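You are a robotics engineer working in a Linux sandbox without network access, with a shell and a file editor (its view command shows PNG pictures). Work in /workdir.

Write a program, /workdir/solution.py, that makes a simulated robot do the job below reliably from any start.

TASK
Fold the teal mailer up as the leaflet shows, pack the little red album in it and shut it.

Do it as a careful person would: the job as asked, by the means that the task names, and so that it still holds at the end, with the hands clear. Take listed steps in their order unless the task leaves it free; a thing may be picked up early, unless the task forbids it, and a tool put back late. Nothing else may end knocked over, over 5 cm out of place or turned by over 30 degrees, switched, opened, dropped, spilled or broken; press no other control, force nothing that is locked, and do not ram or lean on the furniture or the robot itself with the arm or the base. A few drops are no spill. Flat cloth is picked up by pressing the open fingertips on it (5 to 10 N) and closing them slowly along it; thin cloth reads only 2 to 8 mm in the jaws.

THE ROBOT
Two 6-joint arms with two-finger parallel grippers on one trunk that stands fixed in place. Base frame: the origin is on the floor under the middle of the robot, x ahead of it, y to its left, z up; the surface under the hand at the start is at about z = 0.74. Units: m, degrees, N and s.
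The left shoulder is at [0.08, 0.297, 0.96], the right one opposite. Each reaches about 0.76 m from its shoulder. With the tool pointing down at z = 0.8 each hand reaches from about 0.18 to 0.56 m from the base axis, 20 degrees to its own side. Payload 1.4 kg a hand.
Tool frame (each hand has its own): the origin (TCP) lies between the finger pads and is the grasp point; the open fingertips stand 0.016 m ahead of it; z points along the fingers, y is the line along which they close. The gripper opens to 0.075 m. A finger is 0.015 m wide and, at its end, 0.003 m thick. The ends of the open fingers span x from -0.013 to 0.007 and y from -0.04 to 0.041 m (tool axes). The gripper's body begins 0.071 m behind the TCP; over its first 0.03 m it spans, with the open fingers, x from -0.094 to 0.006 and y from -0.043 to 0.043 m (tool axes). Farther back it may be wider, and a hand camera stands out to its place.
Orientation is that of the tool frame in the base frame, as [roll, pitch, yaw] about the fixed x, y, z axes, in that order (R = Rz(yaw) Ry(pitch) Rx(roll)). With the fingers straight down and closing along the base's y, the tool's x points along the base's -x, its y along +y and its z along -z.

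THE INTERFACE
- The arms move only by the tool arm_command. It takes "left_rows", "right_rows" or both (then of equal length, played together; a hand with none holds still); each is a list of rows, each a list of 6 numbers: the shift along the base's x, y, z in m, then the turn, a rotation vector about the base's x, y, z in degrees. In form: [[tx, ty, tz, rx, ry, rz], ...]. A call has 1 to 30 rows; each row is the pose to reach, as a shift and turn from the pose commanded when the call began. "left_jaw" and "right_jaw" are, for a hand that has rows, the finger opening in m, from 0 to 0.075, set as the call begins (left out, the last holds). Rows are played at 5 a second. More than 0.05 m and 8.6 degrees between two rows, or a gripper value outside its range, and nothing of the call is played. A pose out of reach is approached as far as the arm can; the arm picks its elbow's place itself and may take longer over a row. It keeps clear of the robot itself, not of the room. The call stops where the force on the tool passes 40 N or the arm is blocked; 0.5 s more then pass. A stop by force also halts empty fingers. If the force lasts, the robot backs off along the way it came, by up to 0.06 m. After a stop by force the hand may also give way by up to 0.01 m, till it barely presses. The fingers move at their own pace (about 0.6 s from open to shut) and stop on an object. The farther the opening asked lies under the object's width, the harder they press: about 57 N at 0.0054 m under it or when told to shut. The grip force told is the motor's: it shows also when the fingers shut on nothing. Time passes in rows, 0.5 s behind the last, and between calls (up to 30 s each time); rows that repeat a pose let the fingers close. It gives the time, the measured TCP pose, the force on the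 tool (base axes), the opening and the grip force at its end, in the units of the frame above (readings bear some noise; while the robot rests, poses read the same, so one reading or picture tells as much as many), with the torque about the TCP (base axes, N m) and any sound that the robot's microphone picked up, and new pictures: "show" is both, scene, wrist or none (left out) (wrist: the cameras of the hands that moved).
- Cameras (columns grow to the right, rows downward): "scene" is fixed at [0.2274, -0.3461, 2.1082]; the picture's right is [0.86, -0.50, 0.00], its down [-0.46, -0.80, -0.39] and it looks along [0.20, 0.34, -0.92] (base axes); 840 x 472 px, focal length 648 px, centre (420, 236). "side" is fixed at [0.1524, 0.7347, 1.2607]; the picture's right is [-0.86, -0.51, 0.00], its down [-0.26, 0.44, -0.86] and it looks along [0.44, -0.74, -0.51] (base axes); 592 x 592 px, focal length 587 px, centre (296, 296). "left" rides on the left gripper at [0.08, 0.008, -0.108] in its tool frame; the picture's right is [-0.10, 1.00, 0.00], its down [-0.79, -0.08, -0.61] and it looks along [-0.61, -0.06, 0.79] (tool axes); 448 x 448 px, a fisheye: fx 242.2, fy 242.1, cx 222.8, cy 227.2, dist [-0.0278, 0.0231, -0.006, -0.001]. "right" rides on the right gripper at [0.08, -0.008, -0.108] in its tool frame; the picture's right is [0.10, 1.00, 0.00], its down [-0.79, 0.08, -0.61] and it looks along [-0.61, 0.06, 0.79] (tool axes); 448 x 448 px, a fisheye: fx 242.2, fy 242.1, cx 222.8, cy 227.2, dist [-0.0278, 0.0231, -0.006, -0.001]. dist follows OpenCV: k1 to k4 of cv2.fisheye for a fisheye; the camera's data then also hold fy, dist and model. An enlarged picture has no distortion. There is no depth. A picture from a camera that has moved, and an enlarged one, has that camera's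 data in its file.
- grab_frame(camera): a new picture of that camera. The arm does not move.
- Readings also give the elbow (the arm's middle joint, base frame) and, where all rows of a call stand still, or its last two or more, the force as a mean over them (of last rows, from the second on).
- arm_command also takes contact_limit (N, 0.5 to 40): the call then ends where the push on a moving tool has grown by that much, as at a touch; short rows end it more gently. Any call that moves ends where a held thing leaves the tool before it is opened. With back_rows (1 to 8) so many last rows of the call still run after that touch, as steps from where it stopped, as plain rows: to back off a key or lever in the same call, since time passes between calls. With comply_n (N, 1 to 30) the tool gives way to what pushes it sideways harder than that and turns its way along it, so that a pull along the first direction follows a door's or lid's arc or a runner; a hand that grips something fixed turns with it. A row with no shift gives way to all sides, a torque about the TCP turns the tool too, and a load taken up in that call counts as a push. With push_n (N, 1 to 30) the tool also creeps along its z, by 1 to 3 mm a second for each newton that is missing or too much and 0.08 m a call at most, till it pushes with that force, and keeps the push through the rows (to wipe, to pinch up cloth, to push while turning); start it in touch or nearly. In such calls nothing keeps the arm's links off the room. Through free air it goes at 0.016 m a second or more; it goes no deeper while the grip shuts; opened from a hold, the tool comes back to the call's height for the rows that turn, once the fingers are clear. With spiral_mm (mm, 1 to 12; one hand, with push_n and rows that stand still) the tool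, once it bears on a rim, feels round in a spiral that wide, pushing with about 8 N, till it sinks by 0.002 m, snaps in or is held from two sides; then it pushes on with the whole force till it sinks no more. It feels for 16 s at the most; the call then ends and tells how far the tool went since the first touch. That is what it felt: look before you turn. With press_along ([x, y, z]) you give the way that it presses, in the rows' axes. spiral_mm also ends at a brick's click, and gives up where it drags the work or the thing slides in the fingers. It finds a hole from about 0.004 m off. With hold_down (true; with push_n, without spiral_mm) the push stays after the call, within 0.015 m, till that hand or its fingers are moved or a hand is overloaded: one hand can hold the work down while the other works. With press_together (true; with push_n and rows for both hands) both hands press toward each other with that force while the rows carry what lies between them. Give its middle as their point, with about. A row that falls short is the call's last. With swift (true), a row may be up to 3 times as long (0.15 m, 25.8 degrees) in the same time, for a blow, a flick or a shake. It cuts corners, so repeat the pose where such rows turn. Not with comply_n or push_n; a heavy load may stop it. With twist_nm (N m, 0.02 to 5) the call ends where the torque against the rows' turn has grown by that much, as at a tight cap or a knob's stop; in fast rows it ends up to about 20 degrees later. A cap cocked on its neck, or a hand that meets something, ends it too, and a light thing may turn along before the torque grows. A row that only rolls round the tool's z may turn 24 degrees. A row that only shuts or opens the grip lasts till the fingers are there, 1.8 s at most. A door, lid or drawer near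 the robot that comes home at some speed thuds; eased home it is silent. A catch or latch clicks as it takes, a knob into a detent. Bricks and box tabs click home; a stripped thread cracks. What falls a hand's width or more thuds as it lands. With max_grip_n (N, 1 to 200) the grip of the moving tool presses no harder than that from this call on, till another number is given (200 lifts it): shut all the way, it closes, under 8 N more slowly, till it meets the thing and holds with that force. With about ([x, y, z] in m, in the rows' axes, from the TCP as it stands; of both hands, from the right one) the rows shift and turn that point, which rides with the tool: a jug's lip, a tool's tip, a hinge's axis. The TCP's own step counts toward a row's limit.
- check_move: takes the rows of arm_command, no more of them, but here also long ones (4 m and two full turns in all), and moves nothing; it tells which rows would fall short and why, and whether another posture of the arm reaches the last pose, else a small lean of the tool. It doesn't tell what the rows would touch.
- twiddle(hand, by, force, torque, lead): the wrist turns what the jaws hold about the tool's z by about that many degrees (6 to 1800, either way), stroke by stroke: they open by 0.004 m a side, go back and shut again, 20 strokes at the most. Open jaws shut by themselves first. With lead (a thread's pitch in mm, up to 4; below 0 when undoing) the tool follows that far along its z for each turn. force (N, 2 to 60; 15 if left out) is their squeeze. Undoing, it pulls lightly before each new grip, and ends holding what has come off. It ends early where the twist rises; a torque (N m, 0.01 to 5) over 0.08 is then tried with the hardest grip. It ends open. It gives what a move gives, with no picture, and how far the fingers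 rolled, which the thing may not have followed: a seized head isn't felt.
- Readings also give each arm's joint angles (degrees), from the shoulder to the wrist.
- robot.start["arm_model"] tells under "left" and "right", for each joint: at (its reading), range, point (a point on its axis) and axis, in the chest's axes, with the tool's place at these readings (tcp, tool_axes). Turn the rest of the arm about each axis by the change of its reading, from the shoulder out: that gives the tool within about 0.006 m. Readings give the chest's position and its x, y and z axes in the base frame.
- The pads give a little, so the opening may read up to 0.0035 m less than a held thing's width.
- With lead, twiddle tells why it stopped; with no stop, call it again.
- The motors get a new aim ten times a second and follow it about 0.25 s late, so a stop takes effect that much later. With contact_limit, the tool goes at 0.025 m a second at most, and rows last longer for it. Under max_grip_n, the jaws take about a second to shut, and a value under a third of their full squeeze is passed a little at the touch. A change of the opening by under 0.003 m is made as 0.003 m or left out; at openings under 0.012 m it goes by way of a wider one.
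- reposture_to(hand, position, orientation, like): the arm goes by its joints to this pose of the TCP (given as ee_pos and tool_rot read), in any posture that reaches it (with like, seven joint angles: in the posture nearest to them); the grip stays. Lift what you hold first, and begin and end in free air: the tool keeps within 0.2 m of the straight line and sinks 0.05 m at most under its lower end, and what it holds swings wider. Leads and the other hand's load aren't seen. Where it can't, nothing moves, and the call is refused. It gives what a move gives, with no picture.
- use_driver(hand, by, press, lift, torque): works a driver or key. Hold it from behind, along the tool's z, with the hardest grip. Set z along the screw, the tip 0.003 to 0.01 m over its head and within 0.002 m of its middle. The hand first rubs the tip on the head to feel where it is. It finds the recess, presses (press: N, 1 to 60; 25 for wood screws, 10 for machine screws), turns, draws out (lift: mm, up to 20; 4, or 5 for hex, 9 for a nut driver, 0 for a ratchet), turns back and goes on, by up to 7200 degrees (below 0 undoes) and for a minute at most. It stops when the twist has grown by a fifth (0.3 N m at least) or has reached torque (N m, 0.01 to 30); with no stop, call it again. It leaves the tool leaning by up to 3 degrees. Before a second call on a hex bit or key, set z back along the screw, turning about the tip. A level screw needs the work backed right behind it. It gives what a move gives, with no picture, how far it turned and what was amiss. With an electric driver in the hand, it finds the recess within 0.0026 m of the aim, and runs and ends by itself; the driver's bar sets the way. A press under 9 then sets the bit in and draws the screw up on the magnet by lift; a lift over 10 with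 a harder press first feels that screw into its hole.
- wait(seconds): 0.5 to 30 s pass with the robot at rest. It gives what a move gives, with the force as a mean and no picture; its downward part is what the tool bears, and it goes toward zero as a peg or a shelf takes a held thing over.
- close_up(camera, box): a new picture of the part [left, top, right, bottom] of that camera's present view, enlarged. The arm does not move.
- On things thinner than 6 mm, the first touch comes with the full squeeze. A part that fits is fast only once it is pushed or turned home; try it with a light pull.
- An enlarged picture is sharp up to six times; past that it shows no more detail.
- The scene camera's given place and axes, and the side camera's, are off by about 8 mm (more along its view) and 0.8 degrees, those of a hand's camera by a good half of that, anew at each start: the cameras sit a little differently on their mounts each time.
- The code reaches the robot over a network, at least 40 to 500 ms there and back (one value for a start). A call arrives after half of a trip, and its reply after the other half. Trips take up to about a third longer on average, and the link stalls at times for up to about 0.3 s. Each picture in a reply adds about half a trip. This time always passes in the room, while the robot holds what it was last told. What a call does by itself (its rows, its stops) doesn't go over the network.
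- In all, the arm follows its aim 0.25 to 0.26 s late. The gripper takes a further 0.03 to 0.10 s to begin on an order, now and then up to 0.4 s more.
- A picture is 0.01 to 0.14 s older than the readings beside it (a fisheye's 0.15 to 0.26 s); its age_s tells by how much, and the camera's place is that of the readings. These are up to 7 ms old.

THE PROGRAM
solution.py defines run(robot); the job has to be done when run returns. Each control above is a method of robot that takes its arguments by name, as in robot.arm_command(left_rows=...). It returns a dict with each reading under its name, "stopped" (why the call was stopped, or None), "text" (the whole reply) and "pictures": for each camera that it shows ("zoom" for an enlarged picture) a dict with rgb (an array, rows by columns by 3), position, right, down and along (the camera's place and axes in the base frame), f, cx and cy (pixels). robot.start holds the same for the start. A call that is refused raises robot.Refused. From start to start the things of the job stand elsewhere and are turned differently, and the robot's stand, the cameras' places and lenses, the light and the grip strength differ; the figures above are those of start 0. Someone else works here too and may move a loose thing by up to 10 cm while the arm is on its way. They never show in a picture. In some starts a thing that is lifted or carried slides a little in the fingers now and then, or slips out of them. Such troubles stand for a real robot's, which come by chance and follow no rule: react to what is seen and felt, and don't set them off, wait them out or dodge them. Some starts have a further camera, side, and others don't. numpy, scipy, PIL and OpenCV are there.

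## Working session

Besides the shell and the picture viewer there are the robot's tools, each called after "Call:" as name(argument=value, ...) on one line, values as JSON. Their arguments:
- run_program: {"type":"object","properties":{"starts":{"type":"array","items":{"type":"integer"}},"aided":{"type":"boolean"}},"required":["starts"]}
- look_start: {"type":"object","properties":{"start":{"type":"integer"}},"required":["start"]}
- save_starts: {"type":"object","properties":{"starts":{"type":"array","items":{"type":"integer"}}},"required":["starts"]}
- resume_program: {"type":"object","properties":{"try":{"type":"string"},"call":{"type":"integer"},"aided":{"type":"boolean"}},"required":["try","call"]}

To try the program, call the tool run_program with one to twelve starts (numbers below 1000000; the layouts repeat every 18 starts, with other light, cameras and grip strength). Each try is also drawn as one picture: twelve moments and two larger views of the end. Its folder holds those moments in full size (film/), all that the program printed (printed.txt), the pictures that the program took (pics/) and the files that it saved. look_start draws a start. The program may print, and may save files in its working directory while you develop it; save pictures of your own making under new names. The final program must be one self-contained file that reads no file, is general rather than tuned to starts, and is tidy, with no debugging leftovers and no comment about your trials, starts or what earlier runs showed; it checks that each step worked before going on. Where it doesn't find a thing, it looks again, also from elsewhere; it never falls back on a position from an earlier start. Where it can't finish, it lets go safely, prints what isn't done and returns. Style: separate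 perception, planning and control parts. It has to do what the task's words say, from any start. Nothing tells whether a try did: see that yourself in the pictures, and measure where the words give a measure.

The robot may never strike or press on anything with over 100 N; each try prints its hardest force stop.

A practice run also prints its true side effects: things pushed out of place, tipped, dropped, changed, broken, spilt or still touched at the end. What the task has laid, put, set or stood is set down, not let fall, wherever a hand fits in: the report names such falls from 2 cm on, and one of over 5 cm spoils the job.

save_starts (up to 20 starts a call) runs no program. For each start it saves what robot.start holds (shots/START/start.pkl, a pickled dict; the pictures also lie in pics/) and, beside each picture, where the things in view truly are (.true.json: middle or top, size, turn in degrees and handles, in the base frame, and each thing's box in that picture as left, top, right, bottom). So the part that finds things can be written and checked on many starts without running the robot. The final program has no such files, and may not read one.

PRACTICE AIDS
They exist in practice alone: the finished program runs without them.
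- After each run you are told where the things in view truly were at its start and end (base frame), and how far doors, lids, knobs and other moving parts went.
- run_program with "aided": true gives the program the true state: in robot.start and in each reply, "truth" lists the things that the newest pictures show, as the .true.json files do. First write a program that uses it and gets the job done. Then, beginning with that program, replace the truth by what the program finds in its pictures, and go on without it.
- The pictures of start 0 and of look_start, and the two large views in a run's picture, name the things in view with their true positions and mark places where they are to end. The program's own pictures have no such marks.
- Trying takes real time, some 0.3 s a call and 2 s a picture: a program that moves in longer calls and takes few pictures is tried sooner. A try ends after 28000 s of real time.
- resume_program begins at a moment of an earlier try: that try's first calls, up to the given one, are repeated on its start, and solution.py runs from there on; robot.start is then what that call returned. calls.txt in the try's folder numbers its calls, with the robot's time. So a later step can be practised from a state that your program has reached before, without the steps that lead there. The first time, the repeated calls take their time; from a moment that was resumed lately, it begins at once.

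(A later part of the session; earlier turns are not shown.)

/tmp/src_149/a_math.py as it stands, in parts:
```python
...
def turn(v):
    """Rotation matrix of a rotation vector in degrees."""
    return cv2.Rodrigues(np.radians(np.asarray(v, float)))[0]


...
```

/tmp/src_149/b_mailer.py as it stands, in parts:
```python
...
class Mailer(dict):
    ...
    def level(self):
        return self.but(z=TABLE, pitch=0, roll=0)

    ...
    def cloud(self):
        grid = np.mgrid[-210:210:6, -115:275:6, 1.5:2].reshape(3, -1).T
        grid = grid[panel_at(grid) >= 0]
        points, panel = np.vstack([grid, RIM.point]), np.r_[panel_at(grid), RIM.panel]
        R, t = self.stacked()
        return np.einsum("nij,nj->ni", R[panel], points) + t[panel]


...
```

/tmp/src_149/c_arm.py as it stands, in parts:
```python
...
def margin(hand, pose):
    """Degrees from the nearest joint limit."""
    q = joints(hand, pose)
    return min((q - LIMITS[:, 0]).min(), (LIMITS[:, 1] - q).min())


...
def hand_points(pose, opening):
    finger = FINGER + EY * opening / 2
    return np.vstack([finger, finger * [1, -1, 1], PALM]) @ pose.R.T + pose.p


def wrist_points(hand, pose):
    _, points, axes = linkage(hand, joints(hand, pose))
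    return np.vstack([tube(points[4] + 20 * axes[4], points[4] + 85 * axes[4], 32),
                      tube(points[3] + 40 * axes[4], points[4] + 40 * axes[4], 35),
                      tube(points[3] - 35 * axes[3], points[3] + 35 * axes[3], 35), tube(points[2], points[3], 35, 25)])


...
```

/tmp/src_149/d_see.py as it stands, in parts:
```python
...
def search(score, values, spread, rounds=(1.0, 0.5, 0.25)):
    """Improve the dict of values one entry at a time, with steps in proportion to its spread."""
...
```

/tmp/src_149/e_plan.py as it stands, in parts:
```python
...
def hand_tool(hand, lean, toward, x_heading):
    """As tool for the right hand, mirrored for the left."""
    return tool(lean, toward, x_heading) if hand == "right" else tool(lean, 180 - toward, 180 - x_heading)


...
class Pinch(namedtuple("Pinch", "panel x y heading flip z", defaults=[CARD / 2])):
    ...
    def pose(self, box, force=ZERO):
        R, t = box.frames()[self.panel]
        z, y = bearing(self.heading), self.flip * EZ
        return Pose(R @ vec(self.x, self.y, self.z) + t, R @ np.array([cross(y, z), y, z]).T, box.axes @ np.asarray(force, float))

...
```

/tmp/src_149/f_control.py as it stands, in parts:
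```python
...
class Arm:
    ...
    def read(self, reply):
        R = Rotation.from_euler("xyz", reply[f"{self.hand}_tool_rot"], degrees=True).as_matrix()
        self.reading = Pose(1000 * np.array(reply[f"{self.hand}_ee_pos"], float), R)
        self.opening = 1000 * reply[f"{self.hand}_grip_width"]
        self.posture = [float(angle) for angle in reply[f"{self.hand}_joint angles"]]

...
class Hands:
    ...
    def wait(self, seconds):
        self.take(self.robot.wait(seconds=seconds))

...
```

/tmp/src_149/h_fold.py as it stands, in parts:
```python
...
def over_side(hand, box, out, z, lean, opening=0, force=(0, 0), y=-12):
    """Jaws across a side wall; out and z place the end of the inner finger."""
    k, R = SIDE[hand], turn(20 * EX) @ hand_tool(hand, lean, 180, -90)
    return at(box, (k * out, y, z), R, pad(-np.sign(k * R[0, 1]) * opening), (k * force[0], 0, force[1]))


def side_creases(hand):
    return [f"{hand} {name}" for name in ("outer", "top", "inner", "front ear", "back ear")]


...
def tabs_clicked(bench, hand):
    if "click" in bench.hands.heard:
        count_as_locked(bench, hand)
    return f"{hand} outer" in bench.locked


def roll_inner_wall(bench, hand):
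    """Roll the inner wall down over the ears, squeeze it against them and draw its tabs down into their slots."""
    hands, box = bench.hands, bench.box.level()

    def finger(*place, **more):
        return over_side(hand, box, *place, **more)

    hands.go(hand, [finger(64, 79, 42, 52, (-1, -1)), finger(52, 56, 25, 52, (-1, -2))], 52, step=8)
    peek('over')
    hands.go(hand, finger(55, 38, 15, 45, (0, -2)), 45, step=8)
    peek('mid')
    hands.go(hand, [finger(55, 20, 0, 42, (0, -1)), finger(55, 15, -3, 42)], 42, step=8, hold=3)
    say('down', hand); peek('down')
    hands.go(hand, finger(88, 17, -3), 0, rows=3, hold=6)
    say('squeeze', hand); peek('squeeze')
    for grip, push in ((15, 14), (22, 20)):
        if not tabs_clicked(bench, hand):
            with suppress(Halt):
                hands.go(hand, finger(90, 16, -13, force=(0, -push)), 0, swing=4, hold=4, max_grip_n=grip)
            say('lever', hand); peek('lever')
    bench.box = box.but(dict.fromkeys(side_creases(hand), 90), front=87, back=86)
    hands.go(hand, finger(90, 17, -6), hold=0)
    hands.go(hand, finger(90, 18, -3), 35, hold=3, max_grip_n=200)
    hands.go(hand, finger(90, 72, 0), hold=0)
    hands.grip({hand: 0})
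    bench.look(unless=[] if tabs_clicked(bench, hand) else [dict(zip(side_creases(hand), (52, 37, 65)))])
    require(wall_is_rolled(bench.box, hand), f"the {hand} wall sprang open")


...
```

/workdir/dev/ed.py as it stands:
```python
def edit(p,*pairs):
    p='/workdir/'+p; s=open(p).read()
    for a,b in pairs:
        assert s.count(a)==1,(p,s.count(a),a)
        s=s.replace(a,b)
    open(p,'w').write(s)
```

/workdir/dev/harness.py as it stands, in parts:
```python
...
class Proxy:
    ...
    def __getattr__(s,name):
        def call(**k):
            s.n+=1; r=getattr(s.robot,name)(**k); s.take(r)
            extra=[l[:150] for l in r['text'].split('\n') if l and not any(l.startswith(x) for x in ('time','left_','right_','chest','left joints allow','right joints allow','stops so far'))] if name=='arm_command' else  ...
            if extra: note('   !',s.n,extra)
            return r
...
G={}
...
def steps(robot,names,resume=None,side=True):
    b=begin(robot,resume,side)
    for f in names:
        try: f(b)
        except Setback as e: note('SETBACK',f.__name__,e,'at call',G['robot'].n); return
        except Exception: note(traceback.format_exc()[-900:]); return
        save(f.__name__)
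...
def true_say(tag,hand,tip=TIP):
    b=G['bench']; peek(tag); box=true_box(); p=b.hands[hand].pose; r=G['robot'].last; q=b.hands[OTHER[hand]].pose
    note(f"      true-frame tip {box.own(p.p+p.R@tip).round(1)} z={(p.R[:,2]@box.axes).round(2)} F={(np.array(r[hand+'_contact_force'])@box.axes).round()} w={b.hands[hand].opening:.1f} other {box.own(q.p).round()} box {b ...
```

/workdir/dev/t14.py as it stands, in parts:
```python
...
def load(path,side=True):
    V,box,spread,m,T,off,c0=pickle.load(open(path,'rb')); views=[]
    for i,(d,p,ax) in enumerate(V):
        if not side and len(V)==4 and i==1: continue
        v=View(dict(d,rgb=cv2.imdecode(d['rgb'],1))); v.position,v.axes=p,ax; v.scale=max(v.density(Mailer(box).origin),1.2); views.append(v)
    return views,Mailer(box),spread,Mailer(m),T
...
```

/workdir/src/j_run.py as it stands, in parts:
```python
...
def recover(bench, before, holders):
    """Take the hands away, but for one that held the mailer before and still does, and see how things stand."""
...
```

Call:
resume_program(try="149_start404", call=249, aided=true)

```text
start 404: the program ran to its end; ended at 500 s after 22 calls; force stops 0; side effects: swap box front is still touched; picture: runs/151_start404/film.png
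truly, at the start (base frame, m): teal mailer middle [0.469, 0.113, 0.741], turned -73.0 degrees; little red album middle [0.653, -0.064, 0.751], turned -2.0 degrees; teal mailer inside top [0.473, 0.114, 0.743], turned -73.0 degrees; teal mailer left front ear middle [0.355, 0.2, 0.741], turned to -0.0 degrees (shut 90.0, open 0.0); teal mailer front wall middle [0.388, 0.088, 0.741], turned to 0.0 degrees (shut 90.0, open 0.0); teal mailer left outer wall middle [0.434, 0.228, 0.741], turned to -0.0 degrees (shut 90.0, open 0.0); teal mailer left wall top middle [0.426, 0.257, 0.741], turned to 0.0 degrees (shut 90.0, open 0.0); teal mailer left inner wall middle [0.417, 0.285, 0.741], turned to 0.0 degrees (shut 90.0, open 0.0); teal mailer left back ear middle [0.516, 0.248, 0.741], turned to 0.0 degrees (shut 90.0, open 0.0); teal mailer back wall middle [0.551, 0.138, 0.741], turned to -0.0 degrees (shut 90.0, open 0.0); teal mailer right front ear middle [0.422, -0.022, 0.741], turned to -0.0 degrees (shut 90.0, open 0.0); teal mailer right outer wall middle [0.504, -0.002, 0.741], turned to -0.0 degrees (shut 90.0, open 0.0); teal mailer right wall top middle [0.512, -0.03, 0.741], turned to 0.0 degrees (shut 90.0, open 0.0); teal mailer left lid wing middle [0.604, 0.26, 0.741], turned to 0.0 degrees (shut 90.0, open 0.0); teal mailer right back ear middle [0.583, 0.027, 0.741], turned to 0.0 degrees (shut 90.0, open 0.0); teal mailer lid middle [0.631, 0.162, 0.741], turned to -0.0 degrees (shut 90.0, open 0.0)
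truly, at the end (base frame, m): teal mailer middle [0.376, 0.034, 0.742], turned -93.0 degrees; little red album middle [0.603, -0.176, 0.751], turned -11.0 degrees; teal mailer inside top [0.38, 0.033, 0.743], turned -93.0 degrees; teal mailer left wall top middle [0.382, 0.124, 0.796], turned to 72.7 degrees (shut 90.0, open 0.0); teal mailer front wall middle [0.317, 0.037, 0.768], turned to 88.7 degrees (shut 90.0, open 0.0); teal mailer right front ear middle [0.31, -0.078, 0.767], turned to -0.7 degrees (shut 90.0, open 0.0); teal mailer left inner wall middle [0.382, 0.12, 0.77], turned to 106.2 degrees (shut 90.0, open 0.0); teal mailer left outer wall middle [0.382, 0.127, 0.768], turned to 89.7 degrees (shut 90.0, open 0.0); teal mailer left front ear middle [0.348, 0.126, 0.767], turned to 89.5 degrees (shut 90.0, open 0.0); teal mailer left back ear middle [0.418, 0.121, 0.77], turned to 89.5 degrees (shut 90.0, open 0.0); teal mailer left lid wing middle [0.453, 0.131, 0.853], turned to 1.3 degrees (shut 90.0, open 0.0); teal mailer right outer wall middle [0.369, -0.086, 0.742], turned to 0.9 degrees (shut 90.0, open 0.0); teal mailer right wall top middle [0.367, -0.116, 0.742], turned to 0.3 degrees (shut 90.0, open 0.0); teal mailer lid middle [0.447, 0.029, 0.851], turned to 0.9 degrees (shut 90.0, open 0.0); teal mailer back wall middle [0.438, 0.03, 0.768], turned to 83.5 degrees (shut 90.0, open 0.0); teal mailer right back ear middle [0.432, -0.086, 0.767], turned to -0.9 degrees (shut 90.0, open 0.0)
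truly, parts that move: teal mailer left front ear turns from 90 (shut) to 0 (open) degrees: -0 at the start, -12.3 to 145 on the way, 89.5 at the end; teal mailer front wall turns from 90 (shut) to 0 (open) degrees: 0 at the start, 0 to 140.5 on the way, 88.7 at the end; teal mailer left outer wall turns from 90 (shut) to 0 (open) degrees: -0 at the start, -0 to 90.5 on the way, 89.7 at the end; teal mailer left wall top turns from 90 (shut) to 0 (open) degrees: 0 at the start, 0 to 82.5 on the way, 72.7 at the end; teal mailer left inner wall turns from 90 (shut) to 0 (open) degrees: 0 at the start, -1.4 to 112.5 on the way, 106.2 at the end; teal mailer left back ear turns from 90 (shut) to 0 (open) degrees: 0 at the start, -8.8 to 152.9 on the way, 89.5 at the end; teal mailer back wall turns from 90 (shut) to 0 (open) degrees: -0 at the start, -0 to 92.3 on the way, 83.5 at the end; teal mailer right front ear turns from 90 (shut) to 0 (open) degrees: -0 at the start, -12.3 to 0.1 on the way, -0.7 at the end
```

```bash
cd /workdir; cat runs/151_start404/notes.txt | cut -c1-190
```

```text
  [258] peek start:  lt=25 li=4 f=89 lo=83 lfe=89 lbe=91 b=81
      true-frame tip [-109.6   -2.5   67.1] z=[ 0.7  0.2 -0.7] F=[ 0. -2.  1.] w=51.9 other [ 52. -59.  28.] box [378.  31.] -93.4
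=== first done at call 258
  [260] peek over:  lt=73 li=13 f=89 lo=90 lfe=92 lbe=95 b=82
      true-frame tip [-72.7  -6.7  49.1] z=[ 0.4  0.3 -0.8] F=[-1.  1.  1.] w=51.9 other [ 52. -59.  28.] box [378.  31.] -93.4
  [262] peek mid:  lt=79 li=38 f=88 lo=90 lfe=90 lbe=95 b=82
      true-frame tip [-74.1  -6.8  34.2] z=[ 0.3  0.3 -0.9] F=[-2. -2.  3.] w=45.0 other [ 52. -59.  28.] box [378.  31.] -93.4
  [264] peek down:  lt=82 li=56 f=88 lo=90 lfe=90 lbe=94 b=83
      true-frame tip [-74.8  -4.4  20.8] z=[-0.1  0.4 -0.9] F=[-2. -1.  3.] w=42.3 other [ 52. -59.  28.] box [378.  31.] -93.4
  [266] peek squeeze:  lt=67 li=112 f=89 lo=90 lfe=90 lbe=90 b=83
      true-frame tip [-88.4  -6.6  20.9] z=[-0.1  0.4 -0.9] F=[-2.  1.  1.] w=8.7 other [ 54. -58.  28.] box [378.  31.] -94.4
  [268] peek lever:  lt=78 li=103 f=89 lo=90 lfe=90 lbe=90 b=83
      true-frame tip [-92.   -8.2  19. ] z=[-0.2  0.3 -0.9] F=[-4.  0. 18.] w=15.0 other [ 54. -58.  28.] box [378.  31.] -94.4
  [270] peek lever:  lt=78 li=102 f=89 lo=90 lfe=90 lbe=90 b=84
      true-frame tip [-91.9  -8.6  18.5] z=[-0.2  0.3 -0.9] F=[-4.  1. 23.] w=15.3 other [ 54. -58.  28.] box [378.  31.] -94.4
  [278] look [379  31] -94 z0 p-1 r0 n771 b4 | dxy=[1 0] dyaw=-0 tilt=0 lt=73(+16) li=106(-16) f=89 lo=90 lfe=90(-3) lbe=90 b=84
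=== <lambda> done at call 278
```

```bash
cd /workdir; cat > /tmp/roll.py <<'EOF'
import sys; sys.path.insert(0,'/workdir/dev')
from harness import *
def roll(bench,hand,levers):
    hands, box = bench.hands, bench.box.level(); hands.wait(0.5)
    def finger(*place, **more): return over_side(hand, box, *place, **more)
    hands.go(hand, [finger(64, 79, 42, 52, (-1, -1)), finger(52, 56, 25, 52, (-1, -2))], 52, step=8)
    hands.go(hand, finger(55, 38, 15, 45, (0, -2)), 45, step=8)
    hands.go(hand, [finger(55, 20, 0, 42, (0, -1)), finger(55, 15, -3, 42)], 42, step=8, hold=3)
    hands.go(hand, finger(88, 17, -3), 0, rows=3, hold=6)
    true_say('squeeze',hand)
    for grip, push, lean, z in levers:
        if not tabs_clicked(bench, hand):
            with suppress(Halt):
                hands.go(hand, finger(90, z, lean, force=(0, -push)), 0, swing=4, hold=4, max_grip_n=grip)
            true_say('lever',hand)
    hands.go(hand, finger(90, 17, -6), hold=0); true_say('back',hand)
    hands.go(hand, finger(90, 18, -3), 35, hold=3, max_grip_n=200)
    hands.go(hand, finger(90, 72, 0), hold=0); true_say('off',hand)
EOF
cat > solution.py <<'EOF'
exec(open('/tmp/roll.py').read())
def run(robot): steps(robot,[lambda b: roll(b,'left',[(15,14,-13,16),(22,20,-20,14),(30,24,-26,12)])],resume=('150_start404',256))
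EOF
```

```text
(no output)
```

Call:
resume_program(try="149_start404", call=249, aided=true)

```text
start 404: the program ran to its end; ended at 495 s after 13 calls; force stops 0; side effects: swap box front is still touched; picture: runs/152_start404/film.png
truly, at the start (base frame, m): teal mailer middle [0.469, 0.113, 0.741], turned -73.0 degrees; little red album middle [0.653, -0.064, 0.751], turned -2.0 degrees; teal mailer inside top [0.473, 0.114, 0.743], turned -73.0 degrees; teal mailer left front ear middle [0.355, 0.2, 0.741], turned to -0.0 degrees (shut 90.0, open 0.0); teal mailer front wall middle [0.388, 0.088, 0.741], turned to 0.0 degrees (shut 90.0, open 0.0); teal mailer left outer wall middle [0.434, 0.228, 0.741], turned to -0.0 degrees (shut 90.0, open 0.0); teal mailer left wall top middle [0.426, 0.257, 0.741], turned to 0.0 degrees (shut 90.0, open 0.0); teal mailer left inner wall middle [0.417, 0.285, 0.741], turned to 0.0 degrees (shut 90.0, open 0.0); teal mailer left back ear middle [0.516, 0.248, 0.741], turned to 0.0 degrees (shut 90.0, open 0.0); teal mailer back wall middle [0.551, 0.138, 0.741], turned to -0.0 degrees (shut 90.0, open 0.0); teal mailer right front ear middle [0.422, -0.022, 0.741], turned to -0.0 degrees (shut 90.0, open 0.0); teal mailer right outer wall middle [0.504, -0.002, 0.741], turned to -0.0 degrees (shut 90.0, open 0.0); teal mailer right wall top middle [0.512, -0.03, 0.741], turned to 0.0 degrees (shut 90.0, open 0.0); teal mailer left lid wing middle [0.604, 0.26, 0.741], turned to 0.0 degrees (shut 90.0, open 0.0); teal mailer right back ear middle [0.583, 0.027, 0.741], turned to 0.0 degrees (shut 90.0, open 0.0); teal mailer lid middle [0.631, 0.162, 0.741], turned to -0.0 degrees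 (shut 90.0, open 0.0)
truly, at the end (base frame, m): teal mailer middle [0.376, 0.034, 0.742], turned -93.0 degrees; little red album middle [0.603, -0.176, 0.751], turned -11.0 degrees; teal mailer inside top [0.38, 0.034, 0.743], turned -93.0 degrees; teal mailer left wall top middle [0.382, 0.124, 0.795], turned to 78.5 degrees (shut 90.0, open 0.0); teal mailer front wall middle [0.317, 0.037, 0.768], turned to 88.7 degrees (shut 90.0, open 0.0); teal mailer right front ear middle [0.31, -0.078, 0.767], turned to -0.7 degrees (shut 90.0, open 0.0); teal mailer left inner wall middle [0.381, 0.12, 0.77], turned to 100.6 degrees (shut 90.0, open 0.0); teal mailer left outer wall middle [0.382, 0.127, 0.768], turned to 89.6 degrees (shut 90.0, open 0.0); teal mailer left front ear middle [0.348, 0.126, 0.767], turned to 89.5 degrees (shut 90.0, open 0.0); teal mailer left back ear middle [0.416, 0.122, 0.768], turned to 89.5 degrees (shut 90.0, open 0.0); teal mailer left lid wing middle [0.445, 0.131, 0.854], turned to 1.4 degrees (shut 90.0, open 0.0); teal mailer right outer wall middle [0.369, -0.086, 0.742], turned to 0.9 degrees (shut 90.0, open 0.0); teal mailer right wall top middle [0.368, -0.116, 0.742], turned to 0.3 degrees (shut 90.0, open 0.0); teal mailer lid middle [0.439, 0.03, 0.852], turned to 0.7 degrees (shut 90.0, open 0.0); teal mailer back wall middle [0.436, 0.03, 0.768], turned to 87.6 degrees (shut 90.0, open 0.0); teal mailer right back ear middle [0.43, -0.085, 0.767], turned to -0.9 degrees (shut 90.0, open 0.0)
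truly, parts that move: teal mailer left front ear turns from 90 (shut) to 0 (open) degrees: -0 at the start, -0 to 92.2 on the way, 89.5 at the end; teal mailer front wall turns from 90 (shut) to 0 (open) degrees: 0 at the start, 0 to 88.9 on the way, 88.7 at the end; teal mailer left outer wall turns from 90 (shut) to 0 (open) degrees: -0 at the start, -0 to 90.5 on the way, 89.6 at the end; teal mailer left wall top turns from 90 (shut) to 0 (open) degrees: 0 at the start, 0 to 82.3 on the way, 78.5 at the end; teal mailer left inner wall turns from 90 (shut) to 0 (open) degrees: 0 at the start, 0 to 107.9 on the way, 100.6 at the end; teal mailer left back ear turns from 90 (shut) to 0 (open) degrees: 0 at the start, 0 to 95.4 on the way, 89.5 at the end; teal mailer back wall turns from 90 (shut) to 0 (open) degrees: -0 at the start, -0 to 87.6 on the way, 87.6 at the end; teal mailer right front ear turns from 90 (shut) to 0 (open) degrees: -0 at the start, -0.8 to -0 on the way, -0.7 at the end
```

```bash
cd /workdir; cat runs/152_start404/notes.txt | cut -c1-130; echo; cat > dev/lev.py <<'EOF'
import glob,re,sys
for f in sorted(glob.glob('/workdir/runs/1[34][0-9]_*/notes.txt')):
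    if not re.search('/(132|145|146)_',f): continue
    out=[];
    for l in open(f):
        if 'click' in l and '!' in l: out.append('C%d'%l.count('click'))
        m=re.search(r'peek (squeeze|lever):.*',l)
        if m:
            t=re.search(r' [lr]t=(\d+)',l); b=re.search(r' b=(\d+)',l); fr=re.search(r' f=(\d+)',l)
            side='R' if re.search(r' rt=',l) else 'L'
            t=re.search(r' rt=(\d+)',l) if side=='R' else t
            out.append((f"| {side} b{b and b[1]} f{fr and fr[1]} " if m[1]=='squeeze' else '')+(t[1] if t else '?'))
    print(f.split('/')[-2],' '.join(out))
EOF
python dev/lev.py
```

```text
  [262] peek squeeze:  lt=72 li=108 f=88 lo=90 lfe=90 lbe=90 b=83
      true-frame tip [-88.3  -6.9  21. ] z=[-0.1  0.4 -0.9] F=[-3.  1.  1.] w=8.7 other [ 54. -58.  28.] box [378.  31.] -94.4
   ! 263 ['heard: click, click']
  [264] peek lever:  lt=79 li=101 f=88 lo=90 lfe=90 lbe=90 b=84
      true-frame tip [-92.3  -6.9  18.8] z=[-0.2  0.3 -0.9] F=[-5. -1. 17.] w=15.0 other [ 53. -59.  28.] box [378.  31.] -93.4
  [266] peek back:  lt=79 li=101 f=89 b=86
      true-frame tip [-90.1  -5.7  19.4] z=[-0.1  0.4 -0.9] F=[-0.  3. -0.] w=11.1 other [ 53. -59.  28.] box [378.  31.] -93.4
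  [269] peek off:  lt=78 li=101 f=89 b=88
      true-frame tip [-87.   -5.4  75.3] z=[ 0.   0.4 -0.9] F=[ 1.  0. -1.] w=34.8 other [ 53. -59.  28.] box [378.  31.] -93.4
=== <lambda> done at call 269

132_start312 | L b84 f90 70 C2 80 | R bNone f88 69 C2 80
132_start313 | L b83 f89 69 C2 79 | R bNone f89 72 C2 80
132_start314 | L b83 f88 68 79 C2 79 | R bNone f89 69 C2 80
132_start315 | L b83 f89 68 76 77 C2 | R bNone f89 74 C2 80
132_start316 | L b84 f89 68 C2 80 | R bNone f88 73 C2 80
132_start317 | L b85 f88 71 C2 80 | R bNone f90 69 C2 80
132_start318 | L b85 f89 69 C2 80 | R bNone f88 73 C2 80
132_start319 | L b83 f89 68 C2 79 | R bNone f87 71 C2 80
132_start320 | L b83 f90 69 C2 80 | R bNone f89 72 C2 80
145_start321 | L b86 f89 69 C2 80 | R bNone f89 76 C2 80
145_start322 | L b85 f88 69 C2 80 | R bNone f89 72 C2 80
145_start323 
145_start324 | L b83 f90 68 79 C2 79 | R bNone f90 70 C2 80
145_start325 | L b86 f89 68 C2 80 | R bNone f89 69 C2 80
145_start326 | L b83 f89 69 C2 80 | R bNone f88 74 C2 80
145_start327 | L b86 f89 68 C2 80 | R bNone f89 74 C2 80
145_start328 | L b83 f89 70 C2 79 | R bNone f90 69 C2 80
145_start329 | L b86 f90 67 C2 80 | R bNone f89 69 C2 80
146_start323 | L b84 f89 68 C2 80 | R bNone f89 69 C2 80
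```

```bash
cd /workdir; python - <<'EOF'
import sys; sys.path.insert(0,'/workdir/dev')
from ed import edit
edit('dev/harness.py',("""            s.n+=1; r=getattr""","""            if name=='arm_command' and G.get('skip',0)>0: G['skip']-=1; return dict(s.last,stopped=None,text='')
            s.n+=1; r=getattr"""))
EOF
cat > solution.py <<'EOF'
exec(open('/tmp/roll.py').read())
G['skip']=6
def run(robot): steps(robot,[lambda b: roll(b,'left',[(15,14,-13,16),(22,20,-13,16),(22,20,-20,14),(30,24,-26,12)])],resume=('150_start404',256))
EOF
```

```text
(no output)
```

Call:
resume_program(try="149_start404", call=255, aided=true)

```text
start 404: the program ran to its end; ended at 499 s after 11 calls; force stops 0; side effects: swap box front is still touched; picture: runs/153_start404/film.png
truly, at the start (base frame, m): teal mailer middle [0.469, 0.113, 0.741], turned -73.0 degrees; little red album middle [0.653, -0.064, 0.751], turned -2.0 degrees; teal mailer inside top [0.473, 0.114, 0.743], turned -73.0 degrees; teal mailer left front ear middle [0.355, 0.2, 0.741], turned to -0.0 degrees (shut 90.0, open 0.0); teal mailer front wall middle [0.388, 0.088, 0.741], turned to 0.0 degrees (shut 90.0, open 0.0); teal mailer left outer wall middle [0.434, 0.228, 0.741], turned to -0.0 degrees (shut 90.0, open 0.0); teal mailer left wall top middle [0.426, 0.257, 0.741], turned to 0.0 degrees (shut 90.0, open 0.0); teal mailer left inner wall middle [0.417, 0.285, 0.741], turned to 0.0 degrees (shut 90.0, open 0.0); teal mailer left back ear middle [0.516, 0.248, 0.741], turned to 0.0 degrees (shut 90.0, open 0.0); teal mailer back wall middle [0.551, 0.138, 0.741], turned to -0.0 degrees (shut 90.0, open 0.0); teal mailer right front ear middle [0.422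, -0.022, 0.741], turned to -0.0 degrees (shut 90.0, open 0.0); teal mailer right outer wall middle [0.504, -0.002, 0.741], turned to -0.0 degrees (shut 90.0, open 0.0); teal mailer right wall top middle [0.512, -0.03, 0.741], turned to 0.0 degrees (shut 90.0, open 0.0); teal mailer left lid wing middle [0.604, 0.26, 0.741], turned to 0.0 degrees (shut 90.0, open 0.0); teal mailer right back ear middle [0.583, 0.027, 0.741], turned to 0.0 degrees (shut 90.0, open 0.0); teal mailer lid middle [0.631, 0.162, 0.741], turned to -0.0 degrees (shut 90.0, open 0.0)
truly, at the end (base frame, m): teal mailer middle [0.376, 0.034, 0.742], turned -93.0 degrees; little red album middle [0.603, -0.176, 0.751], turned -11.0 degrees; teal mailer inside top [0.38, 0.034, 0.743], turned -93.0 degrees; teal mailer left wall top middle [0.381, 0.124, 0.795], turned to 78.7 degrees (shut 90.0, open 0.0); teal mailer front wall middle [0.317, 0.037, 0.768], turned to 88.8 degrees (shut 90.0, open 0.0); teal mailer right front ear middle [0.31, -0.078, 0.767], turned to -0.7 degrees (shut 90.0, open 0.0); teal mailer left inner wall middle [0.381, 0.12, 0.77], turned to 100.4 degrees (shut 90.0, open 0.0); teal mailer left outer wall middle [0.382, 0.127, 0.768], turned to 89.6 degrees (shut 90.0, open 0.0); teal mailer left front ear middle [0.348, 0.126, 0.767], turned to 89.5 degrees (shut 90.0, open 0.0); teal mailer left lid wing middle [0.444, 0.131, 0.854], turned to 1.4 degrees (shut 90.0, open 0.0); teal mailer left back ear middle [0.416, 0.122, 0.768], turned to 89.5 degrees (shut 90.0, open 0.0); teal mailer right outer wall middle [0.369, -0.086, 0.742], turned to 0.9 degrees (shut 90.0, open 0.0); teal mailer right wall top middle [0.368, -0.116, 0.742], turned to 0.3 degrees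 (shut 90.0, open 0.0); teal mailer lid middle [0.439, 0.03, 0.852], turned to 0.8 degrees (shut 90.0, open 0.0); teal mailer back wall middle [0.436, 0.03, 0.768], turned to 87.6 degrees (shut 90.0, open 0.0); teal mailer right back ear middle [0.43, -0.085, 0.767], turned to -0.9 degrees (shut 90.0, open 0.0)
truly, parts that move: teal mailer left front ear turns from 90 (shut) to 0 (open) degrees: -0 at the start, -0 to 91.6 on the way, 89.5 at the end; teal mailer front wall turns from 90 (shut) to 0 (open) degrees: 0 at the start, 0 to 88.9 on the way, 88.8 at the end; teal mailer left outer wall turns from 90 (shut) to 0 (open) degrees: -0 at the start, -0 to 90.5 on the way, 89.6 at the end; teal mailer left wall top turns from 90 (shut) to 0 (open) degrees: 0 at the start, 0 to 82.5 on the way, 78.7 at the end; teal mailer left inner wall turns from 90 (shut) to 0 (open) degrees: 0 at the start, 0 to 112.1 on the way, 100.4 at the end; teal mailer left back ear turns from 90 (shut) to 0 (open) degrees: 0 at the start, 0 to 95.4 on the way, 89.5 at the end; teal mailer back wall turns from 90 (shut) to 0 (open) degrees: -0 at the start, -0 to 87.6 on the way, 87.6 at the end; teal mailer right front ear turns from 90 (shut) to 0 (open) degrees: -0 at the start, -0.8 to -0 on the way, -0.7 at the end
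```

```bash
cd /workdir; tail -n +5 runs/153_start404/notes.txt | cut -c1-130
```

```text
  [260] peek lever:  li=102 lo=90 lt=78 lfe=90 lbe=90 f=89 b=84
      true-frame tip [-91.7  -8.5  19.3] z=[-0.2  0.3 -0.9] F=[-3.  1. 22.] w=15.0 other [ 54. -58.  28.] box [378.  31.] -94.4
   ! 261 ['heard: click, click']
  [262] peek lever:  li=101 lo=90 lt=80 lfe=90 lbe=90 f=89 b=84
      true-frame tip [-93.9  -7.2  18.4] z=[-0.3  0.3 -0.9] F=[-7.  1. 24.] w=18.9 other [ 52. -59.  28.] box [378.  30.] -93.4
  [264] peek back:  li=101 lt=80 f=89 b=85
      true-frame tip [-89.6  -5.6  18.3] z=[-0.1  0.4 -0.9] F=[-1.  2. -1.] w=10.2 other [ 53. -59.  28.] box [378.  31.] -93.4
  [267] peek off:  li=100 lt=79 f=89 b=88
      true-frame tip [-86.9  -5.1  76.5] z=[ 0.   0.4 -0.9] F=[ 1.  1. -1.] w=35.1 other [ 53. -59.  28.] box [378.  31.] -93.4
=== <lambda> done at call 267
```

```bash
cd /workdir; python - <<'EOF'
import sys; sys.path.insert(0,'/workdir/dev')
from ed import edit
edit('src/h_fold.py',("""    for grip, push in ((15, 14), (22, 20)):
        if not tabs_clicked(bench, hand):
            with suppress(Halt):
                hands.go(hand, finger(90, 16, -13, force=(0, -push)), 0, swing=4, hold=4, max_grip_n=grip)
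""","""    for grip, push, lean in ((15, 14, -14), (22, 20, -20), (30, 22, -26), (6, 0, -3), (22, 20, -22)):
        if not tabs_clicked(bench, hand):
            with suppress(Halt):
                hands.go(hand, finger(90, 18 + lean / 5, lean, force=(0, -push)), 0, swing=4, hold=4, max_grip_n=grip)
"""))
EOF
cat > /tmp/sprung.py <<'EOF'
exec(open('/tmp/roll.py').read())
def first(b):
    G['skip']=100; G['nopeek']=True; roll(b,'left',[]); b.hands.grip({'left':0}); G['skip']=0; G['nopeek']=False
    b.box=b.box.but(dict(zip(side_creases('left'), (52, 37, 65,88,88)))); before=b.box
    recover(b,before,{'right'}); b.attempt=1
EOF
cat > solution.py <<'EOF'
exec(open('/tmp/sprung.py').read())
def run(robot): steps(robot,[first,fold_left_ears,fold_left_wall],resume=('150_start404',256))
EOF
```

```text
(no output)
```

Call:
resume_program(try="149_start404", call=259, aided=true)

```text
start 404: the program ran to its end; ended at 549 s after 46 calls; force stops 0; side effects: swap box front is still touched; picture: runs/154_start404/film.png
truly, at the start (base frame, m): teal mailer middle [0.469, 0.113, 0.741], turned -73.0 degrees; little red album middle [0.653, -0.064, 0.751], turned -2.0 degrees; teal mailer inside top [0.473, 0.114, 0.743], turned -73.0 degrees; teal mailer left front ear middle [0.355, 0.2, 0.741], turned to -0.0 degrees (shut 90.0, open 0.0); teal mailer front wall middle [0.388, 0.088, 0.741], turned to 0.0 degrees (shut 90.0, open 0.0); teal mailer left outer wall middle [0.434, 0.228, 0.741], turned to -0.0 degrees (shut 90.0, open 0.0); teal mailer left wall top middle [0.426, 0.257, 0.741], turned to 0.0 degrees (shut 90.0, open 0.0); teal mailer left inner wall middle [0.417, 0.285, 0.741], turned to 0.0 degrees (shut 90.0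, open 0.0); teal mailer left back ear middle [0.516, 0.248, 0.741], turned to 0.0 degrees (shut 90.0, open 0.0); teal mailer back wall middle [0.551, 0.138, 0.741], turned to -0.0 degrees (shut 90.0, open 0.0); teal mailer right front ear middle [0.422, -0.022, 0.741], turned to -0.0 degrees (shut 90.0, open 0.0); teal mailer right outer wall middle [0.504, -0.002, 0.741], turned to -0.0 degrees (shut 90.0, open 0.0); teal mailer right wall top middle [0.512, -0.03, 0.741], turned to 0.0 degrees (shut 90.0, open 0.0); teal mailer left lid wing middle [0.604, 0.26, 0.741], turned to 0.0 degrees (shut 90.0, open 0.0); teal mailer right back ear middle [0.583, 0.027, 0.741], turned to 0.0 degrees (shut 90.0, open 0.0); teal mailer lid middle [0.631, 0.162, 0.741], turned to -0.0 degrees (shut 90.0, open 0.0)
truly, at the end (base frame, m): teal mailer middle [0.378, 0.039, 0.742], turned -94.0 degrees; little red album middle [0.603, -0.176, 0.751], turned -11.0 degrees; teal mailer inside top [0.382, 0.038, 0.743], turned -94.0 degrees; teal mailer left inner wall middle [0.385, 0.138, 0.797], turned to 66.5 degrees (shut 90.0, open 0.0); teal mailer front wall middle [0.319, 0.043, 0.768], turned to 90.4 degrees (shut 90.0, open 0.0); teal mailer right front ear middle [0.31, -0.073, 0.767], turned to -0.7 degrees (shut 90.0, open 0.0); teal mailer left wall top middle [0.386, 0.164, 0.787], turned to 45.0 degrees (shut 90.0, open 0.0); teal mailer left front ear middle [0.351, 0.132, 0.767], turned to 87.2 degrees (shut 90.0, open 0.0); teal mailer left outer wall middle [0.385, 0.148, 0.763], turned to 52.1 degrees (shut 90.0, open 0.0); teal mailer left back ear middle [0.421, 0.126, 0.77], turned to 88.7 degrees (shut 90.0, open 0.0); teal mailer right outer wall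 middle [0.369, -0.081, 0.742], turned to 0.7 degrees (shut 90.0, open 0.0); teal mailer left lid wing middle [0.458, 0.134, 0.853], turned to 1.3 degrees (shut 90.0, open 0.0); teal mailer right wall top middle [0.367, -0.111, 0.742], turned to 0.3 degrees (shut 90.0, open 0.0); teal mailer lid middle [0.451, 0.033, 0.851], turned to 0.5 degrees (shut 90.0, open 0.0); teal mailer back wall middle [0.44, 0.034, 0.768], turned to 81.9 degrees (shut 90.0, open 0.0); teal mailer right back ear middle [0.432, -0.081, 0.766], turned to -0.8 degrees (shut 90.0, open 0.0)
truly, parts that move: teal mailer left front ear turns from 90 (shut) to 0 (open) degrees: -0 at the start, -0 to 90 on the way, 87.2 at the end; teal mailer front wall turns from 90 (shut) to 0 (open) degrees: 0 at the start, 0 to 90.7 on the way, 90.4 at the end; teal mailer left outer wall turns from 90 (shut) to 0 (open) degrees: -0 at the start, -0 to 90.5 on the way, 52.1 at the end; teal mailer left wall top turns from 90 (shut) to 0 (open) degrees: 0 at the start, 0 to 78.1 on the way, 45 at the end; teal mailer left inner wall turns from 90 (shut) to 0 (open) degrees: 0 at the start, 0 to 116.3 on the way, 66.5 at the end; teal mailer left back ear turns from 90 (shut) to 0 (open) degrees: 0 at the start, 0 to 92.7 on the way, 88.7 at the end; teal mailer back wall turns from 90 (shut) to 0 (open) degrees: -0 at the start, -0 to 83.5 on the way, 81.9 at the end; teal mailer right front ear turns from 90 (shut) to 0 (open) degrees: -0 at the start, -0.8 to -0 on the way, -0.7 at the end
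```

```bash
cd /workdir; tail -n +7 runs/154_start404/notes.txt | cut -c1-170
```

```text
=== raise done at call 273
  [275] peek over:  li=62 f=90 lt=44 lfe=90 lo=90 lbe=91 b=81
  [277] peek mid:  li=73 f=90 lt=54 lfe=89 lo=86 lbe=91 b=81
  [278] down l [-81  -9  19] e=[-4  4  3] F=[-4  0  2] w=40.5
  [279] peek down:  li=83 f=90 lt=60 lfe=90 lo=90 lbe=93 b=81
  [280] squeeze l [-93 -10  20] e=[-5  2  3] F=[-5  1  0] w=8.7
  [281] peek squeeze:  li=116 f=90 lt=63 lfe=90 lo=90 lbe=90 b=82
  [282] lever l [-97 -11  18] e=[-7  1  2] F=[-6  1 17] w=16.5
  [283] peek lever:  li=111 f=90 lt=69 lfe=90 lo=90 lbe=90 b=83
   ! 284 ['left hand out of reach, approached as far as the arm can: row 1 (row 1: the arm would meet the other arm; short by 0.003 m and 1.0 degrees)']
  [285] lever l [-99  -9  19] e=[0 0 0] F=[-2 -2  2] w=17.4
  [286] peek lever:  li=109 f=90 lt=71 lfe=90 lo=90 lbe=90 b=83
   ! 287 ['left hand out of reach, approached as far as the arm can: row 3 (row 3: the arm would meet the other arm; short by 0.007 m and 1.0 degrees)']
  [288] lever l [-100  -10   19] e=[0 0 0] F=[-3 -1  3] w=18.3
  [289] peek lever:  li=109 f=90 lt=72 lfe=90 lo=90 lbe=90 b=83
  [290] lever l [-94 -13  18] e=[-4 -1  0] F=[0 1 0] w=9.6
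  [291] peek lever:  li=112 f=90 lt=68 lfe=90 lo=90 lbe=90 b=83
   ! 292 ['left hand out of reach, approached as far as the arm can: row 6 (row 6: the arm would meet the other arm; short by 0.007 m and 2.0 degrees)']
  [293] lever l [-100  -13   17] e=[0 0 0] F=[-2  0  3] w=18.3
  [294] peek lever:  li=102 f=90 lt=78 lfe=90 lo=90 lbe=90 b=83
  [302] look [380  36] -94 z0 p-1 r0 n623 b3 | dxy=[0 0] dyaw=0 tilt=0 li=66(+3) f=90 lt=45(-3) lfe=87(+3) lo=52 lbe=89 b=82
SETBACK fold_left_wall the left wall sprang open at call 302
```

```bash
cd /workdir; cat > /tmp/t4.py <<'EOF'
import sys,pickle; sys.path.insert(0,'/workdir/src')
from j_run import *
np.set_printoptions(precision=0,suppress=True)
st=pickle.load(open('runs/150_start404/state_256.pkl','rb')); box=st['bench']['box'].level(); rp=st['arms']['right'].pose
print(box.origin,box['yaw'],st['bench']['grips'])
def parts(h,p,w): return hand_points(p,w),wrist_points(h,p)
def over(hand, box, out, z, lean, tilt=20, y=-12, spin=0):
    k, R = SIDE[hand], turn(tilt * EX) @ hand_tool(hand, lean, 180, -90+spin)
    return at(box, (k * out, y, z), R, pad(0))
def gap(hand,p,op,ow):
    A=np.vstack(parts(hand,p,15)); B=np.vstack(parts(OTHER[hand],op,ow)); d,i=cKDTree(B).query(A); j=d.argmin()
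    C=box.cloud(); C=C[(C[:,2]>800)]
    return f"gap {d.min():.0f} own {(A[j]-p.p)@p.R} other {(B[i[j]]-op.p)@op.R} lid {cKDTree(C).query(A[box.own(A)[:,1]>20])[0].min() if (box.own(A)[:,1]>20).any() else 99:.0f} margin {margin(hand,p):.0f}"
for tilt,y in ((20,-12),(20,-5),(14,-12),(10,-18),(26,-5)):
  for lean in (-13,-20,-26): print(tilt,y,lean,gap('left',over('left',box,90,15,lean,tilt,y),rp,3))
box=box.but(x=390,y=30,yaw=-85,**dict.fromkeys(side_creases('left'),90)); lp=WALL_GRIP.pose(box)
for lean in (-13,-20,-26): print('R',lean,gap('right',over('right',box,90,15,lean),lp,9))
EOF
python /tmp/t4.py
```

```text
[379.  30. 740.] -94.0380599921434 {'right': Pinch(panel='front', x=np.float64(55.27759814878874), y=np.float64(-83.44350013634732), heading=np.float64(123.59182383776235), flip=-1, z=1.5)}
20 -12 -13 gap 28 own [ -78.  -56. -181.] other [-116.  -47. -136.] lid 6 margin 62
20 -12 -20 gap 9 own [ -69.  -49. -195.] other [-116.  -47. -136.] lid 2 margin 57
20 -12 -26 gap 4 own [ -60.  -31. -196.] other [-116.  -47. -136.] lid 7 margin 49
20 -5 -13 gap 31 own [ -63.  -51. -179.] other [-116.  -47. -136.] lid 3 margin 63
20 -5 -20 gap 13 own [ -75.  -57. -184.] other [-105.  -60. -135.] lid 1 margin 56
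20 -5 -26 gap 5 own [ -70.  -40. -196.] other [-105.  -60. -135.] lid 1 margin 49
14 -12 -13 gap 36 own [ -8. -43. -95.] other [-94. -28. -58.] lid 1 margin 56
14 -12 -20 gap 18 own [ -58.  -42. -194.] other [-116.  -47. -136.] lid 2 margin 49
14 -12 -26 gap 7 own [ -60.  -45. -196.] other [-105.  -60. -135.] lid 3 margin 43
10 -18 -13 gap 35 own [ -8. -43. -95.] other [-94. -28. -58.] lid 3 margin 52
10 -18 -20 gap 22 own [ -59.  -44. -193.] other [-105.  -60. -135.] lid 1 margin 45
10 -18 -26 gap 10 own [ -50.  -34. -194.] other [-105.  -60. -135.] lid 1 margin 38
26 -5 -13 gap 23 own [ -89.  -63. -183.] other [-116.  -47. -136.] lid 5 margin 57
26 -5 -20 gap 4 own [ -84.  -65. -185.] other [-105.  -60. -135.] lid 8 margin 57
26 -5 -26 gap 2 own [ -63.  -33. -211.] other [-115.  -28. -145.] lid 5 margin 52
R -13 gap 27 own [ -56.   43. -193.] other [-102.  -65. -141.] lid 22 margin 55
R -20 gap 11 own [ -59.   37. -209.] other [-102.  -65. -141.] lid 19 margin 47
R -26 gap 4 own [ -59.   57. -184.] other [-94. -43. -95.] lid 16 margin 38
```

```bash
cd /workdir; sed -n 272,280p runs/154_start404/calls.txt | tr '\n' '|'; cat > solution.py <<'EOF'
exec(open('/tmp/roll.py').read())
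def run(robot): steps(robot,[lambda b: roll(b,'left',[(15,14,-14,16),(15,20,-14,15),(15,26,-14,14),(20,28,-16,12)])],resume=('154_start404',273))
EOF
```

```text
272 513.3 s close_up|273 513.6 s grab_frame|274 513.9 s grab_frame|275 515.8 s arm_command|276 517.8 s arm_command|277 520.3 s arm_command|278 520.5 s close_up|279 522.1 s arm_command|280 522.2 s close_up|
```

Call:
resume_program(try="154_start404", call=276, aided=true)

```text
start 404: the program ran to its end; ended at 543 s after 19 calls; force stops 0; side effects: swap box front is still touched; picture: runs/155_start404/film.png
truly, at the start (base frame, m): teal mailer middle [0.469, 0.113, 0.741], turned -73.0 degrees; little red album middle [0.653, -0.064, 0.751], turned -2.0 degrees; teal mailer inside top [0.473, 0.114, 0.743], turned -73.0 degrees; teal mailer left front ear middle [0.355, 0.2, 0.741], turned to -0.0 degrees (shut 90.0, open 0.0); teal mailer front wall middle [0.388, 0.088, 0.741], turned to 0.0 degrees (shut 90.0, open 0.0); teal mailer left outer wall middle [0.434, 0.228, 0.741], turned to -0.0 degrees (shut 90.0, open 0.0); teal mailer left wall top middle [0.426, 0.257, 0.741], turned to 0.0 degrees (shut 90.0, open 0.0); teal mailer left inner wall middle [0.417, 0.285, 0.741], turned to 0.0 degrees (shut 90.0, open 0.0); teal mailer left back ear middle [0.516, 0.248, 0.741], turned to 0.0 degrees (shut 90.0, open 0.0); teal mailer back wall middle [0.551, 0.138, 0.741], turned to -0.0 degrees (shut 90.0, open 0.0); teal mailer right front ear middle [0.422, -0.022, 0.741], turned to -0.0 degrees (shut 90.0, open 0.0); teal mailer right outer wall middle [0.504, -0.002, 0.741], turned to -0.0 degrees (shut 90.0, open 0.0); teal mailer right wall top middle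 [0.512, -0.03, 0.741], turned to 0.0 degrees (shut 90.0, open 0.0); teal mailer left lid wing middle [0.604, 0.26, 0.741], turned to 0.0 degrees (shut 90.0, open 0.0); teal mailer right back ear middle [0.583, 0.027, 0.741], turned to 0.0 degrees (shut 90.0, open 0.0); teal mailer lid middle [0.631, 0.162, 0.741], turned to -0.0 degrees (shut 90.0, open 0.0)
truly, at the end (base frame, m): teal mailer middle [0.378, 0.038, 0.742], turned -94.0 degrees; little red album middle [0.603, -0.176, 0.751], turned -11.0 degrees; teal mailer inside top [0.382, 0.038, 0.743], turned -94.0 degrees; teal mailer left inner wall middle [0.385, 0.138, 0.797], turned to 67.0 degrees (shut 90.0, open 0.0); teal mailer front wall middle [0.319, 0.043, 0.768], turned to 90.4 degrees (shut 90.0, open 0.0); teal mailer right front ear middle [0.31, -0.073, 0.767], turned to -0.7 degrees (shut 90.0, open 0.0); teal mailer left wall top middle [0.387, 0.163, 0.787], turned to 45.0 degrees (shut 90.0, open 0.0); teal mailer left front ear middle [0.352, 0.132, 0.767], turned to 87.2 degrees (shut 90.0, open 0.0); teal mailer left outer wall middle [0.386, 0.148, 0.763], turned to 52.1 degrees (shut 90.0, open 0.0); teal mailer left back ear middle [0.421, 0.126, 0.77], turned to 88.7 degrees (shut 90.0, open 0.0); teal mailer right outer wall middle [0.369, -0.081, 0.742], turned to 0.7 degrees (shut 90.0, open 0.0); teal mailer left lid wing middle [0.459, 0.134, 0.853], turned to 1.3 degrees (shut 90.0, open 0.0); teal mailer right wall top middle [0.367, -0.111, 0.742], turned to 0.3 degrees (shut 90.0, open 0.0); teal mailer lid middle [0.452, 0.033, 0.851], turned to 0.5 degrees (shut 90.0, open 0.0); teal mailer back wall middle [0.44, 0.034, 0.768], turned to 81.7 degrees (shut 90.0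, open 0.0); teal mailer right back ear middle [0.432, -0.082, 0.766], turned to -0.8 degrees (shut 90.0, open 0.0)
truly, parts that move: teal mailer left front ear turns from 90 (shut) to 0 (open) degrees: -0 at the start, -0 to 90 on the way, 87.2 at the end; teal mailer front wall turns from 90 (shut) to 0 (open) degrees: 0 at the start, 0 to 90.4 on the way, 90.4 at the end; teal mailer left outer wall turns from 90 (shut) to 0 (open) degrees: -0 at the start, -0 to 90.5 on the way, 52.1 at the end; teal mailer left wall top turns from 90 (shut) to 0 (open) degrees: 0 at the start, 0 to 77.7 on the way, 45 at the end; teal mailer left inner wall turns from 90 (shut) to 0 (open) degrees: 0 at the start, 0 to 117.5 on the way, 67 at the end; teal mailer left back ear turns from 90 (shut) to 0 (open) degrees: 0 at the start, 0 to 92.7 on the way, 88.7 at the end; teal mailer back wall turns from 90 (shut) to 0 (open) degrees: -0 at the start, -0 to 83.5 on the way, 81.7 at the end; teal mailer right front ear turns from 90 (shut) to 0 (open) degrees: -0 at the start, -0.8 to -0 on the way, -0.7 at the end
```

```bash
cd /workdir; cat runs/155_start404/notes.txt | cut -c1-130
```

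```text
  [279] peek squeeze:  lt=62 li=118 f=90 lo=90 lfe=90 lbe=90 b=82
      true-frame tip [-87.6 -10.1  19.5] z=[-0.1  0.3 -0.9] F=[-4.  1.  0.] w=8.7 other [ 53. -58.  28.] box [380.  36.] -94.4
  [281] peek lever:  lt=67 li=113 f=90 lo=90 lfe=90 lbe=90 b=83
      true-frame tip [-92.7 -12.   17.6] z=[-0.2  0.3 -0.9] F=[-6.  1. 16.] w=16.2 other [ 53. -58.  28.] box [380.  35.] -94.4
  [283] peek lever:  lt=68 li=112 f=90 lo=90 lfe=90 lbe=90 b=83
      true-frame tip [-93.8 -14.3  16.1] z=[-0.2  0.3 -0.9] F=[-4.  3. 26.] w=16.5 other [ 53. -58.  28.] box [380.  35.] -94.4
  [285] peek lever:  lt=69 li=111 f=90 lo=90 lfe=90 lbe=90 b=83
      true-frame tip [-94.6 -16.8  12.3] z=[-0.3  0.3 -0.9] F=[-4.  3. 29.] w=16.5 other [ 53. -58.  28.] box [380.  35.] -94.4
  [287] peek lever:  lt=71 li=110 f=90 lo=90 lfe=90 lbe=90 b=83
      true-frame tip [-95.1 -17.   11.2] z=[-0.3  0.3 -0.9] F=[-7.  1. 31.] w=18.0 other [ 53. -58.  28.] box [380.  35.] -94.4
  [289] peek back:  lt=67 li=113 f=90 lo=90 lfe=90 lbe=90 b=83
      true-frame tip [-89.8 -11.7  15.8] z=[-0.1  0.3 -0.9] F=[-2.  4.  1.] w=11.4 other [ 53. -58.  28.] box [380.  35.] -94.4
  [292] peek off:  lt=45 li=67 f=90 lo=52 lfe=87 lbe=89 b=82
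      true-frame tip [-79.2 -10.2  77.1] z=[ 0.   0.4 -0.9] F=[-0. -0. -1.] w=35.4 other [ 53. -58.  28.] box [380.  35.] -94.4
=== <lambda> done at call 292
```

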